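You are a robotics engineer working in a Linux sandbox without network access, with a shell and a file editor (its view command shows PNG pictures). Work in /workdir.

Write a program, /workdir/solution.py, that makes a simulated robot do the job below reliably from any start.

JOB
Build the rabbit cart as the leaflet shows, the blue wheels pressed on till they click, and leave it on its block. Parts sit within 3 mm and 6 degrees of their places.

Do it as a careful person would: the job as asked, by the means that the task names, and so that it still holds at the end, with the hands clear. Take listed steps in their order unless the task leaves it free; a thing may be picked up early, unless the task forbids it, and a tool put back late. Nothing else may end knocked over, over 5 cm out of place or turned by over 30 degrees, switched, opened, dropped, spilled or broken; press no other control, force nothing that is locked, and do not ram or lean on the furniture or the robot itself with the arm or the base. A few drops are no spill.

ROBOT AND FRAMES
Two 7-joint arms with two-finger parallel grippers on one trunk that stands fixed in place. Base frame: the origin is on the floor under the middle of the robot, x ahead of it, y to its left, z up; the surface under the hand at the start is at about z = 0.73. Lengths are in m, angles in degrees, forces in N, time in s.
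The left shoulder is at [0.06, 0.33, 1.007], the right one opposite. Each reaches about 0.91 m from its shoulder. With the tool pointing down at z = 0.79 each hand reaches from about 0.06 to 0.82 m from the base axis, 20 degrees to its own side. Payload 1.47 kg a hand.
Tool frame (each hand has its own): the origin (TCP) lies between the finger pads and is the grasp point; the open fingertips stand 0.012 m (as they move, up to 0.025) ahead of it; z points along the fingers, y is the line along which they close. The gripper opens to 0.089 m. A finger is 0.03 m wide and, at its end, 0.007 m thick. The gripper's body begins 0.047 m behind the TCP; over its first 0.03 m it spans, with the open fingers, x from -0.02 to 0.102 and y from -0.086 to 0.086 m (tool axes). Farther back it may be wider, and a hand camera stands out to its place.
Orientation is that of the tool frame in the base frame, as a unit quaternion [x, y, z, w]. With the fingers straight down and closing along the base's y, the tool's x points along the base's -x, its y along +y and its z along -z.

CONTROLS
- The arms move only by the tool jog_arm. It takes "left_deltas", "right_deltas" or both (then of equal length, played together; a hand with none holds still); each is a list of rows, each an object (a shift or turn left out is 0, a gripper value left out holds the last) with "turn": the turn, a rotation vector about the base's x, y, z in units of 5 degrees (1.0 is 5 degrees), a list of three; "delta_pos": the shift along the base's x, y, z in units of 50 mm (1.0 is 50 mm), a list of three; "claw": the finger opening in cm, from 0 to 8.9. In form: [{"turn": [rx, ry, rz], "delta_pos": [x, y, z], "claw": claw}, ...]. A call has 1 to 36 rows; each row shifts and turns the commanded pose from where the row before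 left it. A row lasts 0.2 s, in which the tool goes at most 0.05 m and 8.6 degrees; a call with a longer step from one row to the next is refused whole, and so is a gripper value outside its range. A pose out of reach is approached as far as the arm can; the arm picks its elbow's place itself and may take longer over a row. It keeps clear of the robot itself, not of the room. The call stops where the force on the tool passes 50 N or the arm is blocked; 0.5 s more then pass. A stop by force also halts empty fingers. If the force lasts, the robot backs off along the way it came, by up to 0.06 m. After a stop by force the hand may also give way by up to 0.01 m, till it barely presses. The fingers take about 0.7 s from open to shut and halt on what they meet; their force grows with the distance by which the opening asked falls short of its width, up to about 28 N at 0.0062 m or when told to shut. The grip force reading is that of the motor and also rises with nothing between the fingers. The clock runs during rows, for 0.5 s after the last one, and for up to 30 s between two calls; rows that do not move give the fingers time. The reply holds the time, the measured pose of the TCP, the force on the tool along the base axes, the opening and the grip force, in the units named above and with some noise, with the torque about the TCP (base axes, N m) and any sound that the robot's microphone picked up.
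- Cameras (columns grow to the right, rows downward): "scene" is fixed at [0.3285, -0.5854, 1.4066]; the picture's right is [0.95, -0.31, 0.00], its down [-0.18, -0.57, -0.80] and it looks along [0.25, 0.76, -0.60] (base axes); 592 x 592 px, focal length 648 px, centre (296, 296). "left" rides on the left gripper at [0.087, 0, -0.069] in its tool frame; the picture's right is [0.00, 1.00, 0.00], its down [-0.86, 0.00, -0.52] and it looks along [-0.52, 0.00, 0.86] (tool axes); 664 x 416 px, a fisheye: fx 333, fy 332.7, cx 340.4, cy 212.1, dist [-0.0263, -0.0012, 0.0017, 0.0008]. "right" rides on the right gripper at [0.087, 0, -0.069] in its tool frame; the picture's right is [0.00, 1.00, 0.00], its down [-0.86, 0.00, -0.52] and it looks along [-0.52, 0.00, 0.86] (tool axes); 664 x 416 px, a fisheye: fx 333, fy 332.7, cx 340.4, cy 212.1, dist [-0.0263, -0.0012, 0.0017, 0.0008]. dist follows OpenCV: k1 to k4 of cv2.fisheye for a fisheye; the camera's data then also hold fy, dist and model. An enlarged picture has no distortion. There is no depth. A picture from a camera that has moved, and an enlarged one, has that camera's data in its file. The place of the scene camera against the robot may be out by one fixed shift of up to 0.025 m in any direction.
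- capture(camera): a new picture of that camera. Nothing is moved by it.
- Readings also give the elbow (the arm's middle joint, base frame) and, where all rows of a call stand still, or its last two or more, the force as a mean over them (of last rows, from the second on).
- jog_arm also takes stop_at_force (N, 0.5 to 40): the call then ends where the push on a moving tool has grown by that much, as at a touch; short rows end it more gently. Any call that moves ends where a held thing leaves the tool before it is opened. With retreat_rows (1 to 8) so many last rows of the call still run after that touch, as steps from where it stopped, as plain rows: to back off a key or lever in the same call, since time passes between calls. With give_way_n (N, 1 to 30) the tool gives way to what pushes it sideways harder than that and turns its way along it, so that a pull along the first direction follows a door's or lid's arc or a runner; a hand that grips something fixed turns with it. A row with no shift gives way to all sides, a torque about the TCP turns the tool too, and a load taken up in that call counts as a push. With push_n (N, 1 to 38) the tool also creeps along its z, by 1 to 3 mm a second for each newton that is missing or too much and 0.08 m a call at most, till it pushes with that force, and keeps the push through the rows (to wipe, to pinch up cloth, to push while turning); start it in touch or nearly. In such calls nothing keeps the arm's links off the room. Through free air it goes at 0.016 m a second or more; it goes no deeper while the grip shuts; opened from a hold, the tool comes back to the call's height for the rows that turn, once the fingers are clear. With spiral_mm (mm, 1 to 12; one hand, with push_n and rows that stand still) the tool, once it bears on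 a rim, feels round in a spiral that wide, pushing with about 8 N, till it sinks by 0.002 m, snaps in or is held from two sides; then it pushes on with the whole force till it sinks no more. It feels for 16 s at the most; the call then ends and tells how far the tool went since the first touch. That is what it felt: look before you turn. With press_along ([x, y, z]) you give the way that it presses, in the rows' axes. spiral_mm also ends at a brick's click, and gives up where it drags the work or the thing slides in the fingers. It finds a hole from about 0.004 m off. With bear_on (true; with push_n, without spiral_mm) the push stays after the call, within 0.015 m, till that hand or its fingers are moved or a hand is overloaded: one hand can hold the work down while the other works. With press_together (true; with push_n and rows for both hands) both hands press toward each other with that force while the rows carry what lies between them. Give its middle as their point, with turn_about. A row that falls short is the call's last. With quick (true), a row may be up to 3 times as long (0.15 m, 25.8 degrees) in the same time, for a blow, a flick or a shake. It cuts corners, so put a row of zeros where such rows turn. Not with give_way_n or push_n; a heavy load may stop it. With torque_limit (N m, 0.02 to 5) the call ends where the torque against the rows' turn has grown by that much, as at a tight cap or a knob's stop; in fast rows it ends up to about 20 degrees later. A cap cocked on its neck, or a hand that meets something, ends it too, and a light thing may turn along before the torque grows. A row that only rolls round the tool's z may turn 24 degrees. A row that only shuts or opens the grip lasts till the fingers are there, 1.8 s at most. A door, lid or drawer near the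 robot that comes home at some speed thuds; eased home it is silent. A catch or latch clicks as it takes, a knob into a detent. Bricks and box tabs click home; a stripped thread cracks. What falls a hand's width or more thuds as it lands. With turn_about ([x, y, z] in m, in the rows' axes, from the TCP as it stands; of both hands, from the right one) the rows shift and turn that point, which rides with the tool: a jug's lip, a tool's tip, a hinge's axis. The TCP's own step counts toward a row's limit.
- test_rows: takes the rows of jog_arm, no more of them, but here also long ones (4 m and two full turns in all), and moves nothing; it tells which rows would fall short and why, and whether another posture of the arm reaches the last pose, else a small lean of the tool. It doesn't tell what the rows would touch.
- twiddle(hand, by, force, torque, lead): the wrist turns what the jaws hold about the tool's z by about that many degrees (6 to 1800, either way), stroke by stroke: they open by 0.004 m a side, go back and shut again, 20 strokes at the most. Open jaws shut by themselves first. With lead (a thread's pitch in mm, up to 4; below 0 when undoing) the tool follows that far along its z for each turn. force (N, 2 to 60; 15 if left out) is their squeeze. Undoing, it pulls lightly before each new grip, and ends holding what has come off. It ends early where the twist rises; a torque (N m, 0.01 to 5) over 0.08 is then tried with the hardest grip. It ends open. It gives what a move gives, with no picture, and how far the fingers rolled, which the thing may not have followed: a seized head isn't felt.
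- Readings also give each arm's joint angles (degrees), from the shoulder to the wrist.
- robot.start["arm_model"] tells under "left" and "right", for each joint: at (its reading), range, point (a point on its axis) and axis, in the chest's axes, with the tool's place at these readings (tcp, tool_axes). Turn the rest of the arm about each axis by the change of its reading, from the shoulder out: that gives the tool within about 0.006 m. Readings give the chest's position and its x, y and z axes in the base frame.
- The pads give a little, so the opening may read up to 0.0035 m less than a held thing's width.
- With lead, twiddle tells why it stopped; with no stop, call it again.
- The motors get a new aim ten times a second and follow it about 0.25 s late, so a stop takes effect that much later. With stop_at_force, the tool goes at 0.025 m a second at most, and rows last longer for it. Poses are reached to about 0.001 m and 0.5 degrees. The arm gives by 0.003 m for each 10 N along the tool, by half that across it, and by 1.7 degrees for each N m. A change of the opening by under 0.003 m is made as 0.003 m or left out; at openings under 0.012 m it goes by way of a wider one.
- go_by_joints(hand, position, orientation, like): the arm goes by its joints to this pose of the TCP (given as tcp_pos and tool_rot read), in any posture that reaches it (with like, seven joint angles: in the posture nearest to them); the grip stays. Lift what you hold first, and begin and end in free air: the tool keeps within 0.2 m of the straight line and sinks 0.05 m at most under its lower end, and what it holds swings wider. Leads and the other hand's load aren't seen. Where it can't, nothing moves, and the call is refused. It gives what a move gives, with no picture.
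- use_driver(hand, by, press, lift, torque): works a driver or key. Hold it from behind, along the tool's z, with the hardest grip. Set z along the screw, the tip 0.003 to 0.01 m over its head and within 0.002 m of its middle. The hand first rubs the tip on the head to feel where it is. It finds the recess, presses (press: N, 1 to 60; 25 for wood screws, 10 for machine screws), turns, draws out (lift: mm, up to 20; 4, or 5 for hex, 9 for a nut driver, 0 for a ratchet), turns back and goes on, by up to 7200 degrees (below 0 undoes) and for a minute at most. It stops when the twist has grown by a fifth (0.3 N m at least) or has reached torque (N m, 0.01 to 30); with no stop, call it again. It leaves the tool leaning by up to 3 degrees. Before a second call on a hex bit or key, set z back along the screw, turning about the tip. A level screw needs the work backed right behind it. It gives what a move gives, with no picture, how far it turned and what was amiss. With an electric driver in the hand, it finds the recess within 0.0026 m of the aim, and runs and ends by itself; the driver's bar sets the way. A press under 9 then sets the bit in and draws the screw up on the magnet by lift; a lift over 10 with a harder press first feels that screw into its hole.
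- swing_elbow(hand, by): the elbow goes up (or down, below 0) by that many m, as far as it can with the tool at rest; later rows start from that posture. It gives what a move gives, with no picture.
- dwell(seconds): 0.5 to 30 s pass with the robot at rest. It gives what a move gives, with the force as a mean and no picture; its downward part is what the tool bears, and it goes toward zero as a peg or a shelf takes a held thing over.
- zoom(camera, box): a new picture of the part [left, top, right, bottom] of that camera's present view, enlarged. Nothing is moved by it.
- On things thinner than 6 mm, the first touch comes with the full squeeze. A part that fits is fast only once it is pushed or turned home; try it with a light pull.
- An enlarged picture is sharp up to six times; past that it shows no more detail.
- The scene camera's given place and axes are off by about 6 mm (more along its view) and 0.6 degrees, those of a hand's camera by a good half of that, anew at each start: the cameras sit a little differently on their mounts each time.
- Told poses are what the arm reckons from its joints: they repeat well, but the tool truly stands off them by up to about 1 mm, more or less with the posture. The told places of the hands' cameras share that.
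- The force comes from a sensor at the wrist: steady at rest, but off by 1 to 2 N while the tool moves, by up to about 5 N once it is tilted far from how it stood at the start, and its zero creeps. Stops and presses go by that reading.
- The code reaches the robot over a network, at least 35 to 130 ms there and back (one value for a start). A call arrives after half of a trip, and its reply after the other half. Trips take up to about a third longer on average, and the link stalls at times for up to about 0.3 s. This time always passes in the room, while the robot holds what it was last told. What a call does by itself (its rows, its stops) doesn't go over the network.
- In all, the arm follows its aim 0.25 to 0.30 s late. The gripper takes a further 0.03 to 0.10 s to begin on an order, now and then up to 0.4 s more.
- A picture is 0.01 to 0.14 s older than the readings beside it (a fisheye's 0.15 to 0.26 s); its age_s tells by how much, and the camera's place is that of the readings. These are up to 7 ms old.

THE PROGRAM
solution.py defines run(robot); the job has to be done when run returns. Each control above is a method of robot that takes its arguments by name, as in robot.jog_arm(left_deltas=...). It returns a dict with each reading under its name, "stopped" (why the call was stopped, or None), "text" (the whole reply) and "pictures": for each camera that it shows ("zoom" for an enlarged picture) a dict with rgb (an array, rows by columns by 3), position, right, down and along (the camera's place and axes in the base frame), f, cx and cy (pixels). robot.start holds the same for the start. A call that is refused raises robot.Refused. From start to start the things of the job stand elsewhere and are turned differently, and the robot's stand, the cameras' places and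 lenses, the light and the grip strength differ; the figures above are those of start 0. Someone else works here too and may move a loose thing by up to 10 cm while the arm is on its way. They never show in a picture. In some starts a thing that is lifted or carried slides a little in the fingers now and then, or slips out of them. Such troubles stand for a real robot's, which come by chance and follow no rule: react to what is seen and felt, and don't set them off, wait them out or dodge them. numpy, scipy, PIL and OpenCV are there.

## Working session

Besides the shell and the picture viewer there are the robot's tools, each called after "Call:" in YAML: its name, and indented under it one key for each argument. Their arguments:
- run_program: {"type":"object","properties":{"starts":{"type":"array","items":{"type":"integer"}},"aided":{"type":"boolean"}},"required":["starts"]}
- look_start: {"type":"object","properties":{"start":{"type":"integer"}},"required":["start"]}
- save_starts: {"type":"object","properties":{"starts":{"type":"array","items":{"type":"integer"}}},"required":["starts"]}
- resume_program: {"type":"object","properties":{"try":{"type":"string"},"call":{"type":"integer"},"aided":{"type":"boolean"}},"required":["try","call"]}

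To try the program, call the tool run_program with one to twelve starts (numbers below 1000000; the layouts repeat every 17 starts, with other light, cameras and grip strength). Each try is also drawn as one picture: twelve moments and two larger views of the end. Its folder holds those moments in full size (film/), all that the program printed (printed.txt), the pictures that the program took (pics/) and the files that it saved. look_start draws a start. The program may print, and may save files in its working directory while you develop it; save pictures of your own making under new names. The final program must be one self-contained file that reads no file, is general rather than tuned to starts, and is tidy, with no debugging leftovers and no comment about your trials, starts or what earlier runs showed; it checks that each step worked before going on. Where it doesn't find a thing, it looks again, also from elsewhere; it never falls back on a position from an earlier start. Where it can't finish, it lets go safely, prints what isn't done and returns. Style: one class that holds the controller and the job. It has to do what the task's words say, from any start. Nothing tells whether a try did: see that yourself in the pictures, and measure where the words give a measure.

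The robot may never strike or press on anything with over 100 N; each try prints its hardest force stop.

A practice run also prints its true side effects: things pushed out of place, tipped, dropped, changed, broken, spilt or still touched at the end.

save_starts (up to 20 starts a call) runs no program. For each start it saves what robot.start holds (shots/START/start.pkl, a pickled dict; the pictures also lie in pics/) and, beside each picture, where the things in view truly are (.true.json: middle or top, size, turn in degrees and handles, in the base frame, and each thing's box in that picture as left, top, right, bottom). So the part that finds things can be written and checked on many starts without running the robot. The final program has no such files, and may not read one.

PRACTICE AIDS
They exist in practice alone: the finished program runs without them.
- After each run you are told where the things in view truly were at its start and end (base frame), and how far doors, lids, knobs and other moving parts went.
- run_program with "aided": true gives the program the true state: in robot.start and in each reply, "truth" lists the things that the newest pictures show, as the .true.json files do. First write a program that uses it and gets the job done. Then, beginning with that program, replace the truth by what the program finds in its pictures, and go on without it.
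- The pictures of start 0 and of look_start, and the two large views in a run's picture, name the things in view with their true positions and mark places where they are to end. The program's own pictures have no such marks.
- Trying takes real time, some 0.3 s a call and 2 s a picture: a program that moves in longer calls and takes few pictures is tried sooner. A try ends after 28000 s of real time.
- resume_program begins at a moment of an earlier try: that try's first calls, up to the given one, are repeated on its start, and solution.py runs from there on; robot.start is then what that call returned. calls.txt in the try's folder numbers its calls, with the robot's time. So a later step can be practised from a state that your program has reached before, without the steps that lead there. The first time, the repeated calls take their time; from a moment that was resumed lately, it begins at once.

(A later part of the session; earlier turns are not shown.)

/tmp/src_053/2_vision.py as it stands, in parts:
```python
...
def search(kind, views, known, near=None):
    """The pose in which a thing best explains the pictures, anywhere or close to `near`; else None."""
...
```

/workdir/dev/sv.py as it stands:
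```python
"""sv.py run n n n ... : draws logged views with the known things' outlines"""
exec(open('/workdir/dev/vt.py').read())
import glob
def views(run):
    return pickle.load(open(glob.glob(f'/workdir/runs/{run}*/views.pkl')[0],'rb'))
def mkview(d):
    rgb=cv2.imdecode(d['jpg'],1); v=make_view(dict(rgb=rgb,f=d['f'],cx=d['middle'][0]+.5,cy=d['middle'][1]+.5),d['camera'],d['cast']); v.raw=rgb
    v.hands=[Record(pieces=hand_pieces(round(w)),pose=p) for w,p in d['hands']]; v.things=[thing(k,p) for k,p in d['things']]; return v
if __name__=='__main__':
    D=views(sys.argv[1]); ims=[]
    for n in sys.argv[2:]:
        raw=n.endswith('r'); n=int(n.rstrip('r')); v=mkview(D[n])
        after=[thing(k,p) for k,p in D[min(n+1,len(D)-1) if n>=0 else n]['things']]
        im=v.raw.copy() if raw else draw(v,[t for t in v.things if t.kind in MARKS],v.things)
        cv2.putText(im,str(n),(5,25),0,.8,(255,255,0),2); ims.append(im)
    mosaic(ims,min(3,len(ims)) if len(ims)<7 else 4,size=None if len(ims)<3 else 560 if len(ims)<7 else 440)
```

```bash
cd /workdir; grep -A32 "fit_part the rabbit" runs/055_start159/log.txt | head -26 | sed -E 's/ +/ /g; s/\[ /[/g' | cut -c1-200; grep HEARD runs/055_start159/log.txt; python dev/wh.py | grep "^055\|^-\?45"; for r in runs/055_*; do echo $r $(grep -c "HEARD.*snap" $r/log.txt) stops: $(grep -c "stopped:" $r/log.txt) presses: $(grep -c "=press" $r/log.txt) slot: $(grep -c "feel_for_slot" $r/log.txt) near: $(grep -c "search.*near" $r/log.txt) unreach: $(grep -c unreachable $r/log.txt); done
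```

```text
 334.5 fit_part the rabbit
 334.5 choose the rabbit
 334.5 =direct_plan right plan rabbit (0, -1, 200) cost 0.3 pad [-17.7 0. 57.5] tool [-107.8 -194.7 60. ] (h-0 l0,-20) -> (h0 l0,-20) goal rabbit [16.2 0.4 50. ] z[0. -0.1 57.3] x[57.3 0.2 -0. ] 0.8s
 336.9 =travel left [15.3 160.2 110. ](h-90 l-60,-0) e [0.6 -0. 0.2] [0.2 0.2 0.2] F [0. 0. 0.] 0.0s
 336.9 pick plan rabbit (0, -1, 200) cost 0.3 pad [-17.7 0. 57.5] tool [-107.8 -194.7 60. ] (h-0 l0,-20) -> (h0 l0,-20)
 338.3 =claw right 24.0 23.900000000000002 0.0s
 346.8 =feel True e [0.6 -0.1 0.3] [-0.4 0.1 -0.2] F [-0.7 -0.3 -0.7] 0.0s
 346.8 =travel right [-107.8 -194.7 105. ](h-0 l0,-20) e [0.6 -0.1 0.3] [-0.4 0.1 -0.2] F [-0.7 -0.3 -0.7] 0.1s
 346.8 look#48 right f531 located [0.5 -0. -0.3]
 346.8 fit rabbit agree 0.75/248 d [-0.3 -0.6 0. ] [-0.4 0.3 0.9]
 351.6 =feel True e [0.2 0.2 -0.3] [0.3 -0. 0.1] F [-0.9 -0.4 -0.6] 0.0s
 351.6 =settle e [0.2 0.2 -0.3] [0.3 -0. 0.1] F [-0.9 -0.4 -0.6] 0.0s
 353.9 =claw right 0 4.8999999999999995 0.0s
 353.9 insert the rabbit ('left', 'right')
 353.9 lift
 357.9 check_hold
 359.4 !! check_hold the rabbit slipped out of the fingers
 359.4 !! travel the rabbit slipped out of the fingers
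 359.4 !! insert the rabbit slipped out of the fingers
 359.4 !! fit_part the rabbit slipped out of the fingers
 359.4 make_safe
 359.4 park left
 362.1 =travel left [-50. 330. 180.](h-90 l-50,-0) e [0.6 0.2 0.1] [-0. 0. -0.] F [0.3 -0. -0.1] 0.0s
 364.1 =claw left 14 14.1 0.0s
 364.1 park right
 372.9 =feel True e [-0. -0.5 0.6] [0.1 0.1 -0. ] F [-2.8 -0.8 -1.1] 0.0s
 241.3   HEARD snap
 318.9   HEARD snap
45 True 60 wheel [  0.2   0.1] [  0.4   0.6] axle [ -0.1   1.3] [  0.5   0.7]
45 False 8 wheel [  0.3   0.2] [  0.3   0.7] axle [ -0.0   1.5] [  0.7   0.8]
-45 True 55 wheel [  0.1   0.2] [  0.4   0.6] axle [  0.1   1.5] [  0.4   0.8]
-45 False 12 wheel [  0.3  -0.0] [  0.4   0.8] axle [  0.0   1.9] [  0.5   0.7]
055_start154 -45 0 False 41 w [  0.6   0.8] a [ -0.4   0.9] w-a [  1.0  -0.1] bz 0.7
055_start154 -45 1 True 45 w [  0.4   0.7] a [  0.2   2.4] w-a [  0.2  -1.6] bz 0.6
055_start155 45 0 False 29 w [  0.7   1.7] a [ -1.2   0.7] w-a [  1.9   1.0] bz 0.1
055_start155 45 1 True 35 w [ -0.8   0.4] a [ -0.4   2.0] w-a [ -0.4  -1.6] bz 0.1
055_start156 -45 0 False 41 w [  0.4   1.2] a [ -0.2   1.4] w-a [  0.5  -0.1] bz 0.2
055_start156 -45 1 True 45 w [  0.3  -0.1] a [  0.2   2.2] w-a [  0.0  -2.3] bz 0.6
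055_start160 -45 0 False 43 w [ -0.1   1.3] a [ -0.4   0.6] w-a [  0.3   0.7] bz 0.2
055_start160 -45 1 True 49 w [ -0.3  -0.0] a [  0.3   2.2] w-a [ -0.5  -2.2] bz 0.2
055_start161 -45 0 False 46 w [ -0.1   0.6] a [  0.4   1.1] w-a [ -0.6  -0.5] bz 0.2
055_start161 -45 1 False 50 w [  0.3   1.1] a [  0.3   1.1] w-a [ -0.0   0.0] bz 0.2
055_start161 -45 2 False 56 w [  0.3   1.6] a [  0.3   2.7] w-a [ -0.1  -1.1] bz 0.2
055_start161 -45 3 False 62 w [  2.1   1.3] a [  0.5   1.2] w-a [  1.6   0.2] bz 0.1
055_start161 -45 4 False 68 w [ -1.2   1.5] a [  0.6   2.6] w-a [ -1.7  -1.1] bz 0.1
055_start161 -45 5 True 74 w [  0.6   0.2] a [  0.4   2.4] w-a [  0.2  -2.2] bz 0.1
runs/055_start152 2 stops: 1 presses: 3 slot: 1 near: 0 unreach: 0
runs/055_start153 2 stops: 1 presses: 2 slot: 0 near: 0 unreach: 1
runs/055_start154 2 stops: 1 presses: 2 slot: 0 near: 0 unreach: 0
runs/055_start155 2 stops: 2 presses: 2 slot: 1 near: 0 unreach: 6
runs/055_start156 2 stops: 1 presses: 2 slot: 0 near: 0 unreach: 1
runs/055_start157 2 stops: 2 presses: 2 slot: 1 near: 0 unreach: 1
runs/055_start158 2 stops: 2 presses: 2 slot: 1 near: 0 unreach: 0
runs/055_start159 2 stops: 0 presses: 2 slot: 0 near: 0 unreach: 4
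runs/055_start160 2 stops: 2 presses: 2 slot: 1 near: 0 unreach: 0
runs/055_start161 2 stops: 6 presses: 2 slot: 1 near: 0 unreach: 0
```

View /workdir/runs/055_start159/film.png

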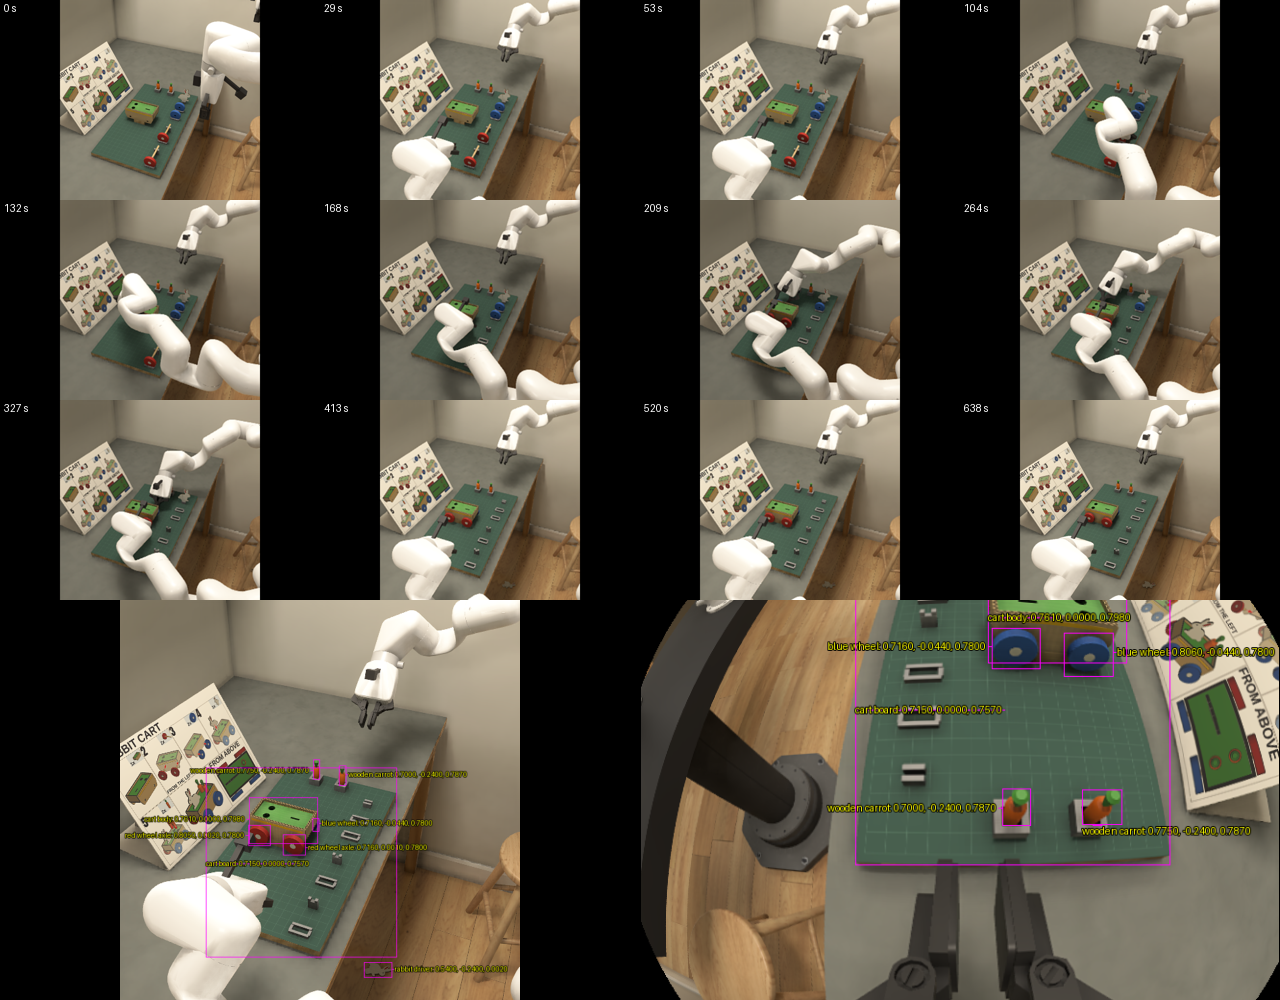

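```bash
cd /workdir && ls && wc -l src/* && cat mk.sh && cat src/4_job.py
```

```text
dev
mk.sh
pics
runs
shots
show_truth.py
solution.py
src
start0
  250 src/1_geometry.py
  358 src/2_vision.py
  176 src/3_plans.py
  879 src/4_job.py
 1663 total
#!/bin/bash
# mk.sh          -> final solution.py ; mk.sh dev [extra.py] -> with logging wrapper
cd /workdir
cat src/*.py > solution.py
if [ "$1" = dev ]; then cat dev/wrap.py $2 >> solution.py; fi
python -c "import solution" && rm -f log.txt


# ---------------------------------------------------------------- controller and job

SIDE = {"left": 1, "right": -1}
OTHER = {"left": "right", "right": "left"}
REST_JOINTS = {"left": [-15, 35, 0, 85, -40, 70, 90], "right": [15, 35, 0, 85, 40, 70, -90]}
BOARD_HEIGHT = 0.75
NARROW = 14
THIN = 8
WIDE = 0.4
SPRING_BACK = 0.7 * MM
AXLE_RISE = 1.2 * MM
DROOP = 5
WORST_COST = 45
ATTEMPTS = 14
REPEATS = 4

# Wide views of the left hand (the right one's mirror them): heading, lean, position, centre and size of the view.
OUTLOOKS = [(-90, 50, (-0.05, 0.33, 0.18), (0, 0.08), 0.6), (-90, 18, (-0.04, 0.23, 0.2), (0, 0.14), 0.46)]
FURTHER_OUTLOOKS = [(-90, 0, (-0.03, 0.35, 0.24), (0, 0.3), 0.55),
                    (-20, 20, (-0.17, 0.14, 0.22), (0.02, 0.1), 0.5),
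                    (-90, 25, (-0.15, 0.15, 0.22), (-0.08, 0.02), 0.45),
                    (-90, 30, (0.08, 0.2, 0.2), (0.08, 0.04), 0.45)]


class CartBuilder:
    """Drives the two arms and builds the cart. A step that goes wrong raises RuntimeError and is tried again."""

    def __init__(self, robot):
        self.robot = robot
        self.state = dict(robot.start)
        self.to_board = {hand: frame(origin=(0, 0, -BOARD_HEIGHT)) for hand in HANDS}
        self.mount = {hand: np.eye(4) for hand in HANDS}
        self.cast = {hand: np.zeros(2) for hand in HANDS}
        self.lens = {}
        for hand in HANDS:
            picture = robot.start["pictures"][hand]
            self.lens[hand] = Record(camera=inverse(self.told(hand)) @ camera_of(picture), f=picture["f"],
                                     middle=np.array([picture["cx"], picture["cy"]]),
                                     size=np.array(picture["rgb"].shape[1::-1]))
        self.fixtures = [thing("board", np.eye(4)), thing("leaflet", np.eye(4))]
        self.parts = []
        self.body = self.block = self.held = None
        self.clicked = set()
        self.failed_picks = []

    # ------------------------------------------------------------ readings

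    def call(self, control, **arguments):
        reply = getattr(self.robot, control)(**arguments)
        self.state.update(reply)
        self.carry()
        if self.held and (self.width(self.held.hand) < self.held.width - 4
                          or "left the tool" in (reply["stopped"] or "")):
            self.check_hold()
        return reply

    def check_hold(self):
        """Lets the fingers come to rest; unless they shut, the part has only slid to where it is thinner."""
        self.state.update(self.robot.dwell(seconds=1))
        self.held.width = self.width(self.held.hand)
        if self.held.width < 2:
            kind, self.held = self.held.part.kind, None
            raise RuntimeError(f"the {kind} slipped out of the fingers")

    def carry(self):
        if self.held:
            self.held.part.pose = self.tool(self.held.hand) @ self.held.grip

    def told(self, hand):
        return frame(Rotation.from_quat(self.state[f"{hand}_tool_rot"]).as_matrix(), self.state[f"{hand}_tcp_pos"])

    def tool(self, hand):
        return self.to_board[hand] @ self.told(hand)

    def width(self, hand):
        return self.state[f"{hand}_width"] / MM

    def force(self, hand):
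        return self.to_board[hand][:3, :3] @ self.state[f"{hand}_force"]

    def shoulder(self, hand):
        return mapped(self.to_board[hand], np.add(self.state["chest position"], (0.06, 0.33 * SIDE[hand], 0)))

    def bearing(self, hand):
        x, y, _ = -self.shoulder(hand)
        return np.degrees(np.arctan2(y, x))

    def things(self, without=None):
        return [item for item in self.fixtures + self.parts if item is not without]

    def obstacles(self, without=None):
        return skin_of(self.things(without))

    # ------------------------------------------------------------ moves

    def row(self, hand, shift, rotation=(0, 0, 0)):
        to_base = self.to_board[hand][:3, :3].T
        return {"delta_pos": (to_base @ shift / 0.05).tolist(), "turn": (to_base @ rotation / 5).tolist()}

    def rows(self, hand, waypoints, step, degrees):
        poses = [self.tool(hand)]
        for waypoint in waypoints:
            poses += between(poses[-1], waypoint, self.bearing(hand), step, degrees)
        return [self.row(hand, b[:3, 3] - a[:3, 3], turn_between(a, b)) for a, b in zip(poses, poses[1:])]

    def move(self, hand, *waypoints, step=0.03, **options):
        """Goes through poses in straight lines; tells whether it got through without a stop."""
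        rows = self.rows(hand, waypoints, step, 7) + [{}, {}]
        return not any(self.call("jog_arm", **{f"{hand}_deltas": rows[k:k + 36]}, **options)["stopped"]
                       for k in range(0, len(rows), 36))

    def feel(self, hand, goal, force=4):
        """Goes slowly, and stops at a touch."""
        return self.move(hand, goal, step=4 * MM, stop_at_force=force)

    def settle(self, hand, goal, tip=(0, 0, 0), tolerance=0.6):
        """Corrects the pose till a point of the tool is within `tolerance` mm of where the goal has it.

        The arm's aim moves in steps of about a millimetre, so smaller errors are taken up by turning.
        """
        for _ in range(8):
            tool = self.tool(hand)
            rotation = turn_between(tool, goal)
            rotation *= abs(rotation) > 0.9
            lever = tool[:3, :3] @ tip
            shift = mapped(goal, tip) - mapped(tool, tip) - np.cross(np.radians(rotation), lever)
            miss = shift * (abs(shift) / MM > tolerance)
            if not rotation.any() and not miss.any():
                return
            if np.linalg.norm(shift) > 0.03 or np.linalg.norm(rotation) > 8:
                break
            if not rotation.any() and abs(miss).max() < 0.7 * MM and np.linalg.norm(lever) > 0.04:
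                shift, rotation = np.zeros(3), np.degrees(np.cross(lever, miss)) / (lever @ lever)
            self.call("jog_arm", **{f"{hand}_deltas": [self.row(hand, shift, rotation), {}, {}]})
        tool = self.tool(hand)
        if np.linalg.norm(mapped(goal, tip) - mapped(tool, tip)) > 4 * MM or abs(turn_between(tool, goal)).max() > 3:
            raise RuntimeError(f"the {hand} hand did not get where it was sent")

    def claw(self, hand, *widths):
        """Takes the fingers through some openings; as a stop halts them, the last one is then asked for again."""
        rows = [{"claw": width / 10} for width in widths] + [{}]
        if self.call("jog_arm", **{f"{hand}_deltas": rows})["stopped"]:
            self.call("jog_arm", **{f"{hand}_deltas": rows[-2:]})

    def reaches(self, hand, pose):
        """Whether the arm can follow to a pose from above, and a little beyond it."""
        beyond = shifted(pose, 0.02 * unit(pose[:3, 3] - self.shoulder(hand)))
        rows = self.rows(hand, [shifted(pose, 0.07 * Z), pose, beyond], 0.2, 30)
        return "fall short" not in self.robot.test_rows(**{f"{hand}_deltas": rows})["text"]

    def travel(self, hand, goal):
        """Goes up, across and down to a pose, as low as keeps the hand and its load clear of everything.

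        A load that has slid in the fingers may touch down early; the hand then ends a little above that.
        """
        load = self.held if self.held and self.held.hand == hand else None
        points, start = self.obstacles(load and load.part), self.tool(hand)

        def clear(pose):
            for sag in np.linspace(0, FITTING[load.part.kind].sag * MM, 3) if load else ():
                hull, carried = SHAPES[load.part.kind].hull, shifted(pose @ load.grip, -sag * Z)
                if mapped(carried, hull.corners)[:, 2].min() < 5 * MM or touches([hull], carried, points, 0.012):
                    return False
            return hand_fits(pose, self.width(hand), points, 0.01)

        for level in np.arange(0, 0.24, 0.015):
            up, over = (shifted(pose, Z * max(level - pose[2, 3], 0)) for pose in (start, goal))
            if clear(up) and all(map(clear, between(up, over, self.bearing(hand), 0.015, 8)[::-1])):
                break
        if not self.move(hand, up, over):
            raise RuntimeError(f"the {hand} hand met something on its way")
        if over[2, 3] > goal[2, 3] and not self.feel(hand, goal, 5):
            self.move(hand, shifted(self.tool(hand), 0.03 * Z), step=0.01)
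            if not load:
                raise RuntimeError(f"the {hand} hand met something on its way down")
        elif np.linalg.norm(self.tool(hand)[:3, 3] - goal[:3, 3]) > 3 * MM:
            self.settle(hand, goal)

    def take_posture(self, hand, pose):
        told = inverse(self.to_board[hand]) @ pose
        self.call("go_by_joints", hand=hand, position=told[:3, 3].tolist(), like=REST_JOINTS[hand],
                  orientation=Rotation.from_matrix(told[:3, :3]).as_quat().tolist())

    def park(self, hand):
        """Takes a hand to its end of the board, from where it overlooks the mat."""
        pose = frame(tool_axes(-90 * SIDE[hand], 50), (-0.05, 0.33 * SIDE[hand], 0.18))
        if np.linalg.norm(self.tool(hand)[:3, 3] - pose[:3, 3]) > 0.02:
            try:
                self.travel(hand, pose)
            except RuntimeError:
                self.move(hand, shifted(self.tool(hand), 0.05 * Z))
            self.take_posture(hand, pose)
        if abs(self.width(hand) - NARROW) > 3:
            self.claw(hand, NARROW)

    # ------------------------------------------------------------ seeing

    def photograph(self, hand, pixel, half):
        lens, tool = self.lens[hand], self.tool(hand)
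        half = np.minimum(half, lens.size / 2)
        pixel = np.clip(pixel, half, lens.size - half)
        picture = self.robot.zoom(camera=hand, box=[int(v) for v in (*(pixel - half), *(pixel + half))])
        picture = picture["pictures"]["zoom"]
        in_tool = self.mount[hand] @ inverse(self.told(hand)) @ camera_of(picture)
        view = make_view(picture, tool @ in_tool, self.cast[hand])
        view.in_tool, self.cast[hand] = in_tool, view.cast
        view.hands = [Record(pieces=hand_pieces(round(self.width(name))), pose=self.tool(name)) for name in HANDS]
        return view

    def look(self, hand, centre, size, doubt=1.0):
        """An enlarged picture of the space round a point; the mat's grid tells where the hand truly is."""
        lens = self.lens[hand]
        local = mapped(inverse(self.tool(hand) @ lens.camera), centre)
        view = self.photograph(hand, lens.middle + lens.f * np.radians(angle_between(local, Z)) * unit(local[:2]),
                               lens.f * np.arctan(size / 2 / np.linalg.norm(local)))
        if size > WIDE:
            fit_camera(view, board_sightings, [0.016, 0.008, 0.004, 0.002], 3 * MM * doubt, 0.15 * doubt)
        view.located = fit_camera(view, grid_sightings, [3 * MM, 2 * MM, MM], doubt * MM, 0.15 * doubt)
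        drift = (view.camera @ inverse(view.in_tool) - self.tool(hand))[:3, 3]
        self.to_board[hand] = shifted(self.to_board[hand], drift)
        view.hands[HANDS.index(hand)].pose = self.tool(hand)
        self.carry()
        return view

    def find_board(self, hand):
        """Sets the board's frame from the mat's outline in the hand's whole field of view."""
        lens = self.lens[hand]
        view = self.photograph(hand, lens.middle, lens.size)
        mask = cv2.morphologyEx(np.uint8(view.likeness["mat"] > 0.5), cv2.MORPH_OPEN, np.ones((5, 5), np.uint8))
        _, labels, stats, _ = cv2.connectedComponentsWithStats(mask)
        if len(stats) < 2:
            return False
        directions = rays(view, np.argwhere(labels == 1 + stats[1:, cv2.CC_STAT_AREA].argmax())[:, ::-1])
        points = view.camera[:3, 3] - directions * (view.camera[2, 3] / directions[:, 2:])
        (x, y), (across, along), angle = cv2.minAreaRect(np.float32(points[:, :2]))
        angle = (angle + 90 * (across > along) + 90) % 180 - 90
        view.camera = inverse(frame(turn(Z, angle), (x, y, 0))) @ view.camera
        view.hands = [Record(pieces=view.hands[HANDS.index(hand)].pieces, pose=view.camera @ inverse(view.in_tool))]
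        if not fit_camera(view, board_sightings, [0.03, 0.015, 0.008, 0.004, 0.002], 0.02, 1):
            return False
        self.align(hand, view.camera @ inverse(view.in_tool))
        return True

    def align(self, hand, tool):
        """Sets the board's frame, which is level, from where the tool is seen in it."""
        rotation = turn(Z, turn_between(self.told(hand), tool)[2])
        self.to_board[hand] = frame(rotation, tool[:3, 3] - rotation @ self.told(hand)[:3, 3])

    def calibrate(self, hand):
        """Works out how the camera sits on the hand from a picture that shows the fingers before the grid."""
        self.claw(hand, 40)
        for lean, x in ((45, 0.02), (35, 0.05), (52, 0.0)):
            self.move(hand, frame(tool_axes(-90 * SIDE[hand], lean), (x, 0.15 * SIDE[hand], 0.14)))
            self.look(hand, (0, 0.06 * SIDE[hand], 0), 0.45, 2.5)
            view = self.look(hand, mapped(self.tool(hand), 0.01 * Z), 0.1, 2.5)
            view.hands = []
            fingers = finger_pieces(self.width(hand))
            starts = [Record(pieces=fingers, pose=shifted(self.tool(hand), depth * view.camera[:3, 2]))
                      for depth in (0, 0.008, 0.016)]
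            pose, agreement, _ = max((fit_thing(start, [view], self.fixtures, 10 * MM, 8 * MM, 0.3)
                                      for start in starts), key=lambda fit: fit[1])
            if view.located and agreement > 0.52:
                self.align(hand, pose)
                self.mount[hand] = inverse(self.tool(hand)) @ view.camera @ inverse(view.in_tool)
                return
        raise RuntimeError(f"the {hand} camera does not show its fingers clearly")

    def set_up(self):
        """Brings the arms into their working posture, finds the board and calibrates the cameras."""
        for hand in sorted(HANDS, key=lambda name: SIDE[name] * self.told(name)[1, 3]):
            self.take_posture(hand, self.to_board[hand] @ frame(tool_axes(-90 * SIDE[hand], 40),
                                                                (0.5, 0.3 * SIDE[hand], 1.0)))
            self.claw(hand, NARROW)
        for hand in HANDS:
            for shift in ((0.05, 0, 0.06), (0.05, -0.08 * SIDE[hand], 0.03), (-0.1, 0.12 * SIDE[hand], 0.03), None):
                if self.find_board(hand):
                    break
                if shift is None:
                    raise RuntimeError("the board is not in sight")
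                self.move(hand, shifted(self.tool(hand), shift))
< truncated lines 305-591 >
...s = [shifted(self.tool(hand), lift * Z) for lift in np.arange(0.05, 0.12, 0.01)], self.obstacles()
        self.move(hand, next((pose for pose in poses if hand_fits(pose, 0, points, 6 * MM)), poses[-1]), step=0.012)

    def set_down(self, pose):
        hand, part = self.held.hand, self.held.part
        self.travel(hand, shifted(self.tool_for(pose), 0.015 * Z))
        self.watch([hand], part, middle(part), 0.16)
        self.move(hand, shifted(self.tool_for(pose), 0.01 * Z))
        self.feel(hand, self.tool_for(pose), 3)
        self.let_go()

    def put_aside(self):
        """Lays the held part on a free piece of the mat, unless it has entered its place."""
        hand, part = self.held.hand, self.held.part
        if not self.on_cart(part):
            points = self.obstacles(part)
            self.held.axes = self.tool(hand)[:3, :3]
            for pose in self.free_poses(hand, part, [part.pose[:3, :3]]):
                if hand_fits(self.tool_for(pose), self.held.width + 9, points, MM):
                    return self.set_down(pose)
        return self.let_go()

    def line_up(self, place, hands, gap, bias):
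        """Moves and looks in turns till the held part stands in line, `gap` mm before its place."""
        hand, part = self.held.hand, self.held.part
        for turns in range(5):
            pose = shifted(before(self.target(place), place, gap), bias)
            miss = (mapped(pose, TIP[part.kind]) - mapped(part.pose, TIP[part.kind])) / MM
            if (abs(miss) < np.add(place.play, 0.1 * turns)).all() and offset_from(part, pose).angle < 1.8:
                return
            goal = self.tool_for(pose)
            if not self.feel(hand, goal):
                return
            self.settle(hand, goal, mapped(self.held.grip, TIP[part.kind]), place.play)
            self.watch_entry(place, hands)

    def watch_entry(self, place, hands):
        part = self.held.part
        if part.kind == "wheel":
            self.watch_axle(place)
        self.watch(hands, part, (2 * middle(part) + mapped(self.target(place), SHAPES[part.kind].centre)) / 3, 0.2)

    def watch_axle(self, place):
        axle = self.axle_at(place)
        self.watch(["left"], axle, mapped(axle.pose, 0.015 * Z), 0.2)

    def feel_for_slot(self, place):
        """Lets the rabbit's tab, which has little play, circle on the deck under a light push till it sinks.

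        Only a grip on the rabbit's faces is firm enough for that.
        """
        hand = self.held.hand
        if self.held.width < THIN and offset_from(self.held.part, self.target(place)).gap > place.slack:
            self.call("jog_arm", **{f"{hand}_deltas": [{}, {}]}, push_n=4, spiral_mm=3, press_along=[0, 0, -1])

    def insert(self, place, hands):
        """Guides the held part into its place stage by stage, and backs off where it does not go in.

        A blue wheel is aimed a little high, as the red wheel's weight tips the axle's free end up.
        """
        hand, part = self.held.hand, self.held.part
        if self.entered(part, place):
            self.watch_entry(place, hands)
            gap = offset_from(part, self.target(place)).gap
            stages = place.stages[sum(stage > gap for stage in place.stages[1:-1]):]
        else:
            self.lift()
            self.travel(hand, shifted(self.tool_for(before(self.target(place), place, place.stages[0])), 0.014 * Z))
            self.watch_entry(place, hands)
            stages = place.stages[1:]
        stage = misses = 0
        while stage + 1 < len(stages):
            pose = self.target(place)
            way = pose[:3, :3] @ WAY_IN[part.kind]
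            last = self.tool_for(before(pose, place, stages[-1] + place.slack))
            if not hand_fits(last, self.held.width, self.obstacles(part), -0.5 * MM):
                raise RuntimeError(f"the {part.kind} has slid too far in the fingers")
            sideways = ((0, 0), (0, 1), (0, -1), (1, 0), (-1, 0), (0, 2), (0, -2))[misses]
            bias = pose[:3, :2] @ sideways * 1.5 * place.play * MM + AXLE_RISE * Z * (part.kind == "wheel")
            self.line_up(place, hands, stages[stage], bias)
            gap = offset_from(part, self.target(place)).gap
            free = self.feel(hand, shifted(self.tool(hand), (gap - stages[stage + 1]) * MM * way), 3)
            if part.kind == "rabbit" and not free:
                self.feel_for_slot(place)
            self.watch_entry(place, hands)
            if offset_from(part, self.target(place)).gap < stages[stage + 1] + place.slack:
                stage += 1
                continue
            misses += 1
            gap = offset_from(part, pose).gap
            self.move(hand, shifted(self.tool(hand), min(gap - stages[stage], -3) * MM * way), step=4 * MM)
            if misses == 7:
                raise RuntimeError(f"the {part.kind} does not go in")
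            self.watch_entry(place, hands)
        self.let_go()

    # ------------------------------------------------------------ pressing a wheel on

    def touch_cap(self, hand, place, wheel):
        """Sets the shut fingertips against a wheel's cap; gives the point of them that touches.

        An axle is pushed on till its wheel has the right distance from the body.
        """
        way, lean = self.body.pose[:3, 1] * -SIDE[hand], 45
        nose = np.array([15.2, 0, finger_reach(0) + 0.2]) * MM
        self.claw(hand, 0)

        def pose(gap, pitch):
            axes = self.body.pose[:3, :3] @ turn(Y, -pitch) @ tool_axes(-90 * SIDE[hand], lean)
            hub = self.seat(place)[:3, 3]
            return frame(axes, hub + ((wheel.pose[:3, 3] - hub) @ way - 6 * MM - gap) * way - axes @ nose)

        pitch = next((pitch for pitch in (0, 10, 20, 30) if self.reaches(hand, pose(0, pitch))), 30)
        self.travel(hand, pose(0.02, pitch))
        self.watch([hand], wheel, wheel.pose[:3, 3] + 0.02 * way, 0.2)
        if wheel.kind == "wheel" and not self.on_axle(wheel, place):
            raise RuntimeError("the wheel has come off its axle")
        spare = (self.body.pose[:3, 3] - wheel.pose[:3, 3]) @ way - WHEEL_TRACK / 2
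        self.move(hand, pose(5 * MM, pitch), step=0.01)
        self.settle(hand, pose(5 * MM, pitch), nose)
        self.feel(hand, pose(-spare * (wheel.kind == "axle"), pitch), 3)
        return nose

    def on_axle(self, wheel, place):
        offset = offset_from(wheel, self.target(place))
        return offset.gap < 7.5 and offset.miss < 3 and offset.angle < 25

    def press(self, nose, shifts, most):
        """Squeezes an axle and its blue wheel between both hands' fingertips; tells whether it clicked.

        The arms bend under the load, so each step also steers the fingertips, which are to end `shifts` away.
        The push stops growing when a hand is pushed aside or anything but the other hand bears it.
        """
        way = {hand: self.body.pose[:3, 1] * -SIDE[hand] for hand in HANDS}
        goal = {hand: mapped(self.tool(hand), nose) + shifts[hand] + SPRING_BACK * self.to_board[hand][:3, 0]
                for hand in HANDS}
        zero = {hand: self.force(hand) for hand in HANDS}

        def error(hand):
            return goal[hand] - mapped(self.tool(hand), nose)

        def load(hand):
            return zero[hand] - self.force(hand)

        def step(push):
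            rows = {}
            for hand in HANDS:
                advance = (np.clip(0.6 * (push - load(hand) @ way[hand]), -4, 2.5) * MM
                           + 0.35 * (error(OTHER[hand]) - error(hand)) @ way[hand])
                rows[f"{hand}_deltas"] = [self.row(hand, 0.7 * error(hand) + advance * way[hand]), {}, {}]
            return self.call("jog_arm", **rows)

        def amiss():
            return (np.linalg.norm(sum(map(load, HANDS))) > 5
                    or max(np.linalg.norm(np.cross(load(hand), way[hand])) for hand in HANDS) > 4.5
                    or sum(error(hand) @ way[hand] for hand in HANDS) < -6 * MM)

        for push in range(2, most + 1, 2):
            reply = step(push)
            clicked = "snap" in reply.get("heard", "")
            if clicked or reply["stopped"] or amiss():
                break
        for push in [*range(int(min(load(hand) @ way[hand] for hand in HANDS)) - 2, 3, -3), 3, 3, 3, 2]:
            step(push)
        self.call("jog_arm", **{f"{hand}_deltas": [self.row(hand, -4 * MM * way[hand])] * 4 + [{}] for hand in HANDS})
        return clicked

    # ------------------------------------------------------------ the job

    def candidates(self, place):
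        """The parts that may go into a place: one that has entered it, else one that lies about, else any."""
        taken = [self.occupant(other) for other in PLACES[:PLACES.index(place)] if other.kind == place.kind]
        loose = [part for part in self.of_kind(place.kind) if not any(part is other for other in taken)]
        if not loose:
            raise RuntimeError(f"no {place.kind} is in sight")
        holders = [item.pose[:2, 3] for item in self.fixtures if item.kind == f"{place.kind} holder"]
        astray = [part for part in loose if all(np.linalg.norm(part.pose[:2, 3] - spot) > 0.02 for spot in holders)]
        return [part for part in loose if self.entered(part, place)] or astray or loose

    def choose(self, place):
        """A plan that brings a part into its place; a part that lies awkwardly is first laid down better."""
        parts = self.candidates(place)
        for _ in range(4):
            plan = self.direct_plan(place, parts)
            if plan:
                return plan
            for hand in HANDS:
                self.park(hand)
            plan = next(filter(None, (self.detour_plan(place, part) for part in parts)), None)
            if not plan:
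                break
            self.pick(plan)
            self.lift()
            self.set_down(plan.goal)
            self.watch([plan.hand], plan.part, middle(plan.part), 0.2)
            self.park(plan.hand)
        raise RuntimeError(f"the {place.kind} lies where it cannot be gripped")

    def stand_by(self, hand):
        """Takes a hand to where its camera looks across the deck."""
        side = SIDE[hand]
        self.travel(hand, frame(tool_axes(-90 * side, 60), self.block[:3, 3] + (-0.03, 0.16 * side, 0.11)))

    def fit_part(self, place):
        """Puts a part in; for those that go in from above, the other hand's camera helps."""
        plan = self.choose(place)
        other, hands = OTHER[plan.hand], [plan.hand] if place.kind == "axle" else HANDS
        if other in hands and not self.trespass(plan.hand, np.array([plan.tool, plan.last])).any():
            self.stand_by(other)
        else:
            self.park(other)
        self.pick(plan)
        self.insert(place, hands)
        self.watch(hands, plan.part, middle(plan.part), 0.2)

    def mount_wheel(self, place):
        """Backs the axle with the left hand, slides a blue wheel on with the right, and presses it home.

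        A wheel that is home already is only held lightly. Either way the cart ends in the middle of its block.
        """
        axle, wheel, plan = self.axle_at(place), self.occupant(place), None
        most = 4 if self.done(place) else 32
        if wheel is None or not self.on_axle(wheel, place):
            plan = self.choose(place)
            wheel = plan.part
        self.touch_cap("left", place, axle)
        self.watch_axle(place)
        if plan:
            self.pick(plan)
            self.insert(place, ["right"])
            wheel.pose = turned(wheel.pose, turn(self.body.pose[:3, 0], DROOP), wheel.pose[:3, 3])
        nose = self.touch_cap("right", place, wheel)
        along, across = self.body.pose[:3, :2].T
        shifts, ends = {}, {}
        for hand, part in (("left", axle), ("right", wheel)):
            seat = frame(turn(X, 90 * SIDE[hand]), place.pose[:3, 3] * (1, -SIDE[hand], 1))
            ends[hand] = self.block @ seat
            shifts[hand] = ((ends[hand] - self.body.pose @ seat)[:3, 3] @ along * along
                            + (ends[hand] - part.pose)[:3, 3] @ across * across)
        if self.press(nose, shifts, most):
            self.clicked.add(place.name)
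        self.put(self.body, self.block)
        for hand, part in (("left", axle), ("right", wheel)):
            part.pose = ends[hand]
            self.watch([hand], part, part.pose[:3, 3] - 0.02 * SIDE[hand] * across, 0.2)
        self.stand_by("left")

    def done(self, place):
        if self.block is None:
            return False
        if place.kind == "body":
            return (abs(self.body_shift()) < (2, 3, 3)).all()
        part = self.occupant(place)
        if part is None:
            return False
        offset = offset_from(part, self.target(place))
        if place.kind == "axle":
            return offset.gap < 7
        if place.kind == "wheel":
            return offset.gap < (1.6 if place.name in self.clicked else 0.3)
        return np.hypot(offset.gap, offset.miss) < 2.7 and offset.angle < 5.5

    def undone(self):
        return [place for place in PLACES if not self.done(place)]

    def make_safe(self):
        """Empties the hands and takes them clear of the cart."""
        with suppress(RuntimeError, self.robot.Refused):
            if self.held:
                self.put_aside()
        with suppress(RuntimeError, self.robot.Refused):
            if self.held:
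                self.let_go()
        for hand in HANDS:
            with suppress(RuntimeError, self.robot.Refused):
                self.park(hand)

    def build(self):
        """Works through the leaflet; after a mishap, and at the end, the whole board is looked over again."""
        self.set_up()
        troubles = Counter()
        for _ in range(ATTEMPTS):
            try:
                self.make_safe()
                self.survey()
                if not self.undone():
                    return
                for _ in PLACES:
                    for place in self.undone()[:1]:
                        if place.kind in ("wheel", "body"):
                            self.mount_wheel(place if place.kind == "wheel" else FRONT_WHEEL)
                        else:
                            self.fit_part(place)
                        if not self.done(place):
                            raise RuntimeError(f"{place.name} is not in place yet")
            except (RuntimeError, self.robot.Refused) as trouble:
                print(f"Mishap: {trouble}.")
                troubles[str(trouble)] += 1
                if troubles[str(trouble)] == REPEATS:
                    break
        self.make_safe()


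def run(robot):
    builder = CartBuilder(robot)
    try:
        builder.build()
    except (RuntimeError, robot.Refused) as trouble:
        print(f"Stopped: {trouble}.")
    missing = [place.name for place in builder.undone()]
    print("Not done: " + ", ".join(missing) + "." if missing else "The rabbit cart is built.")
```

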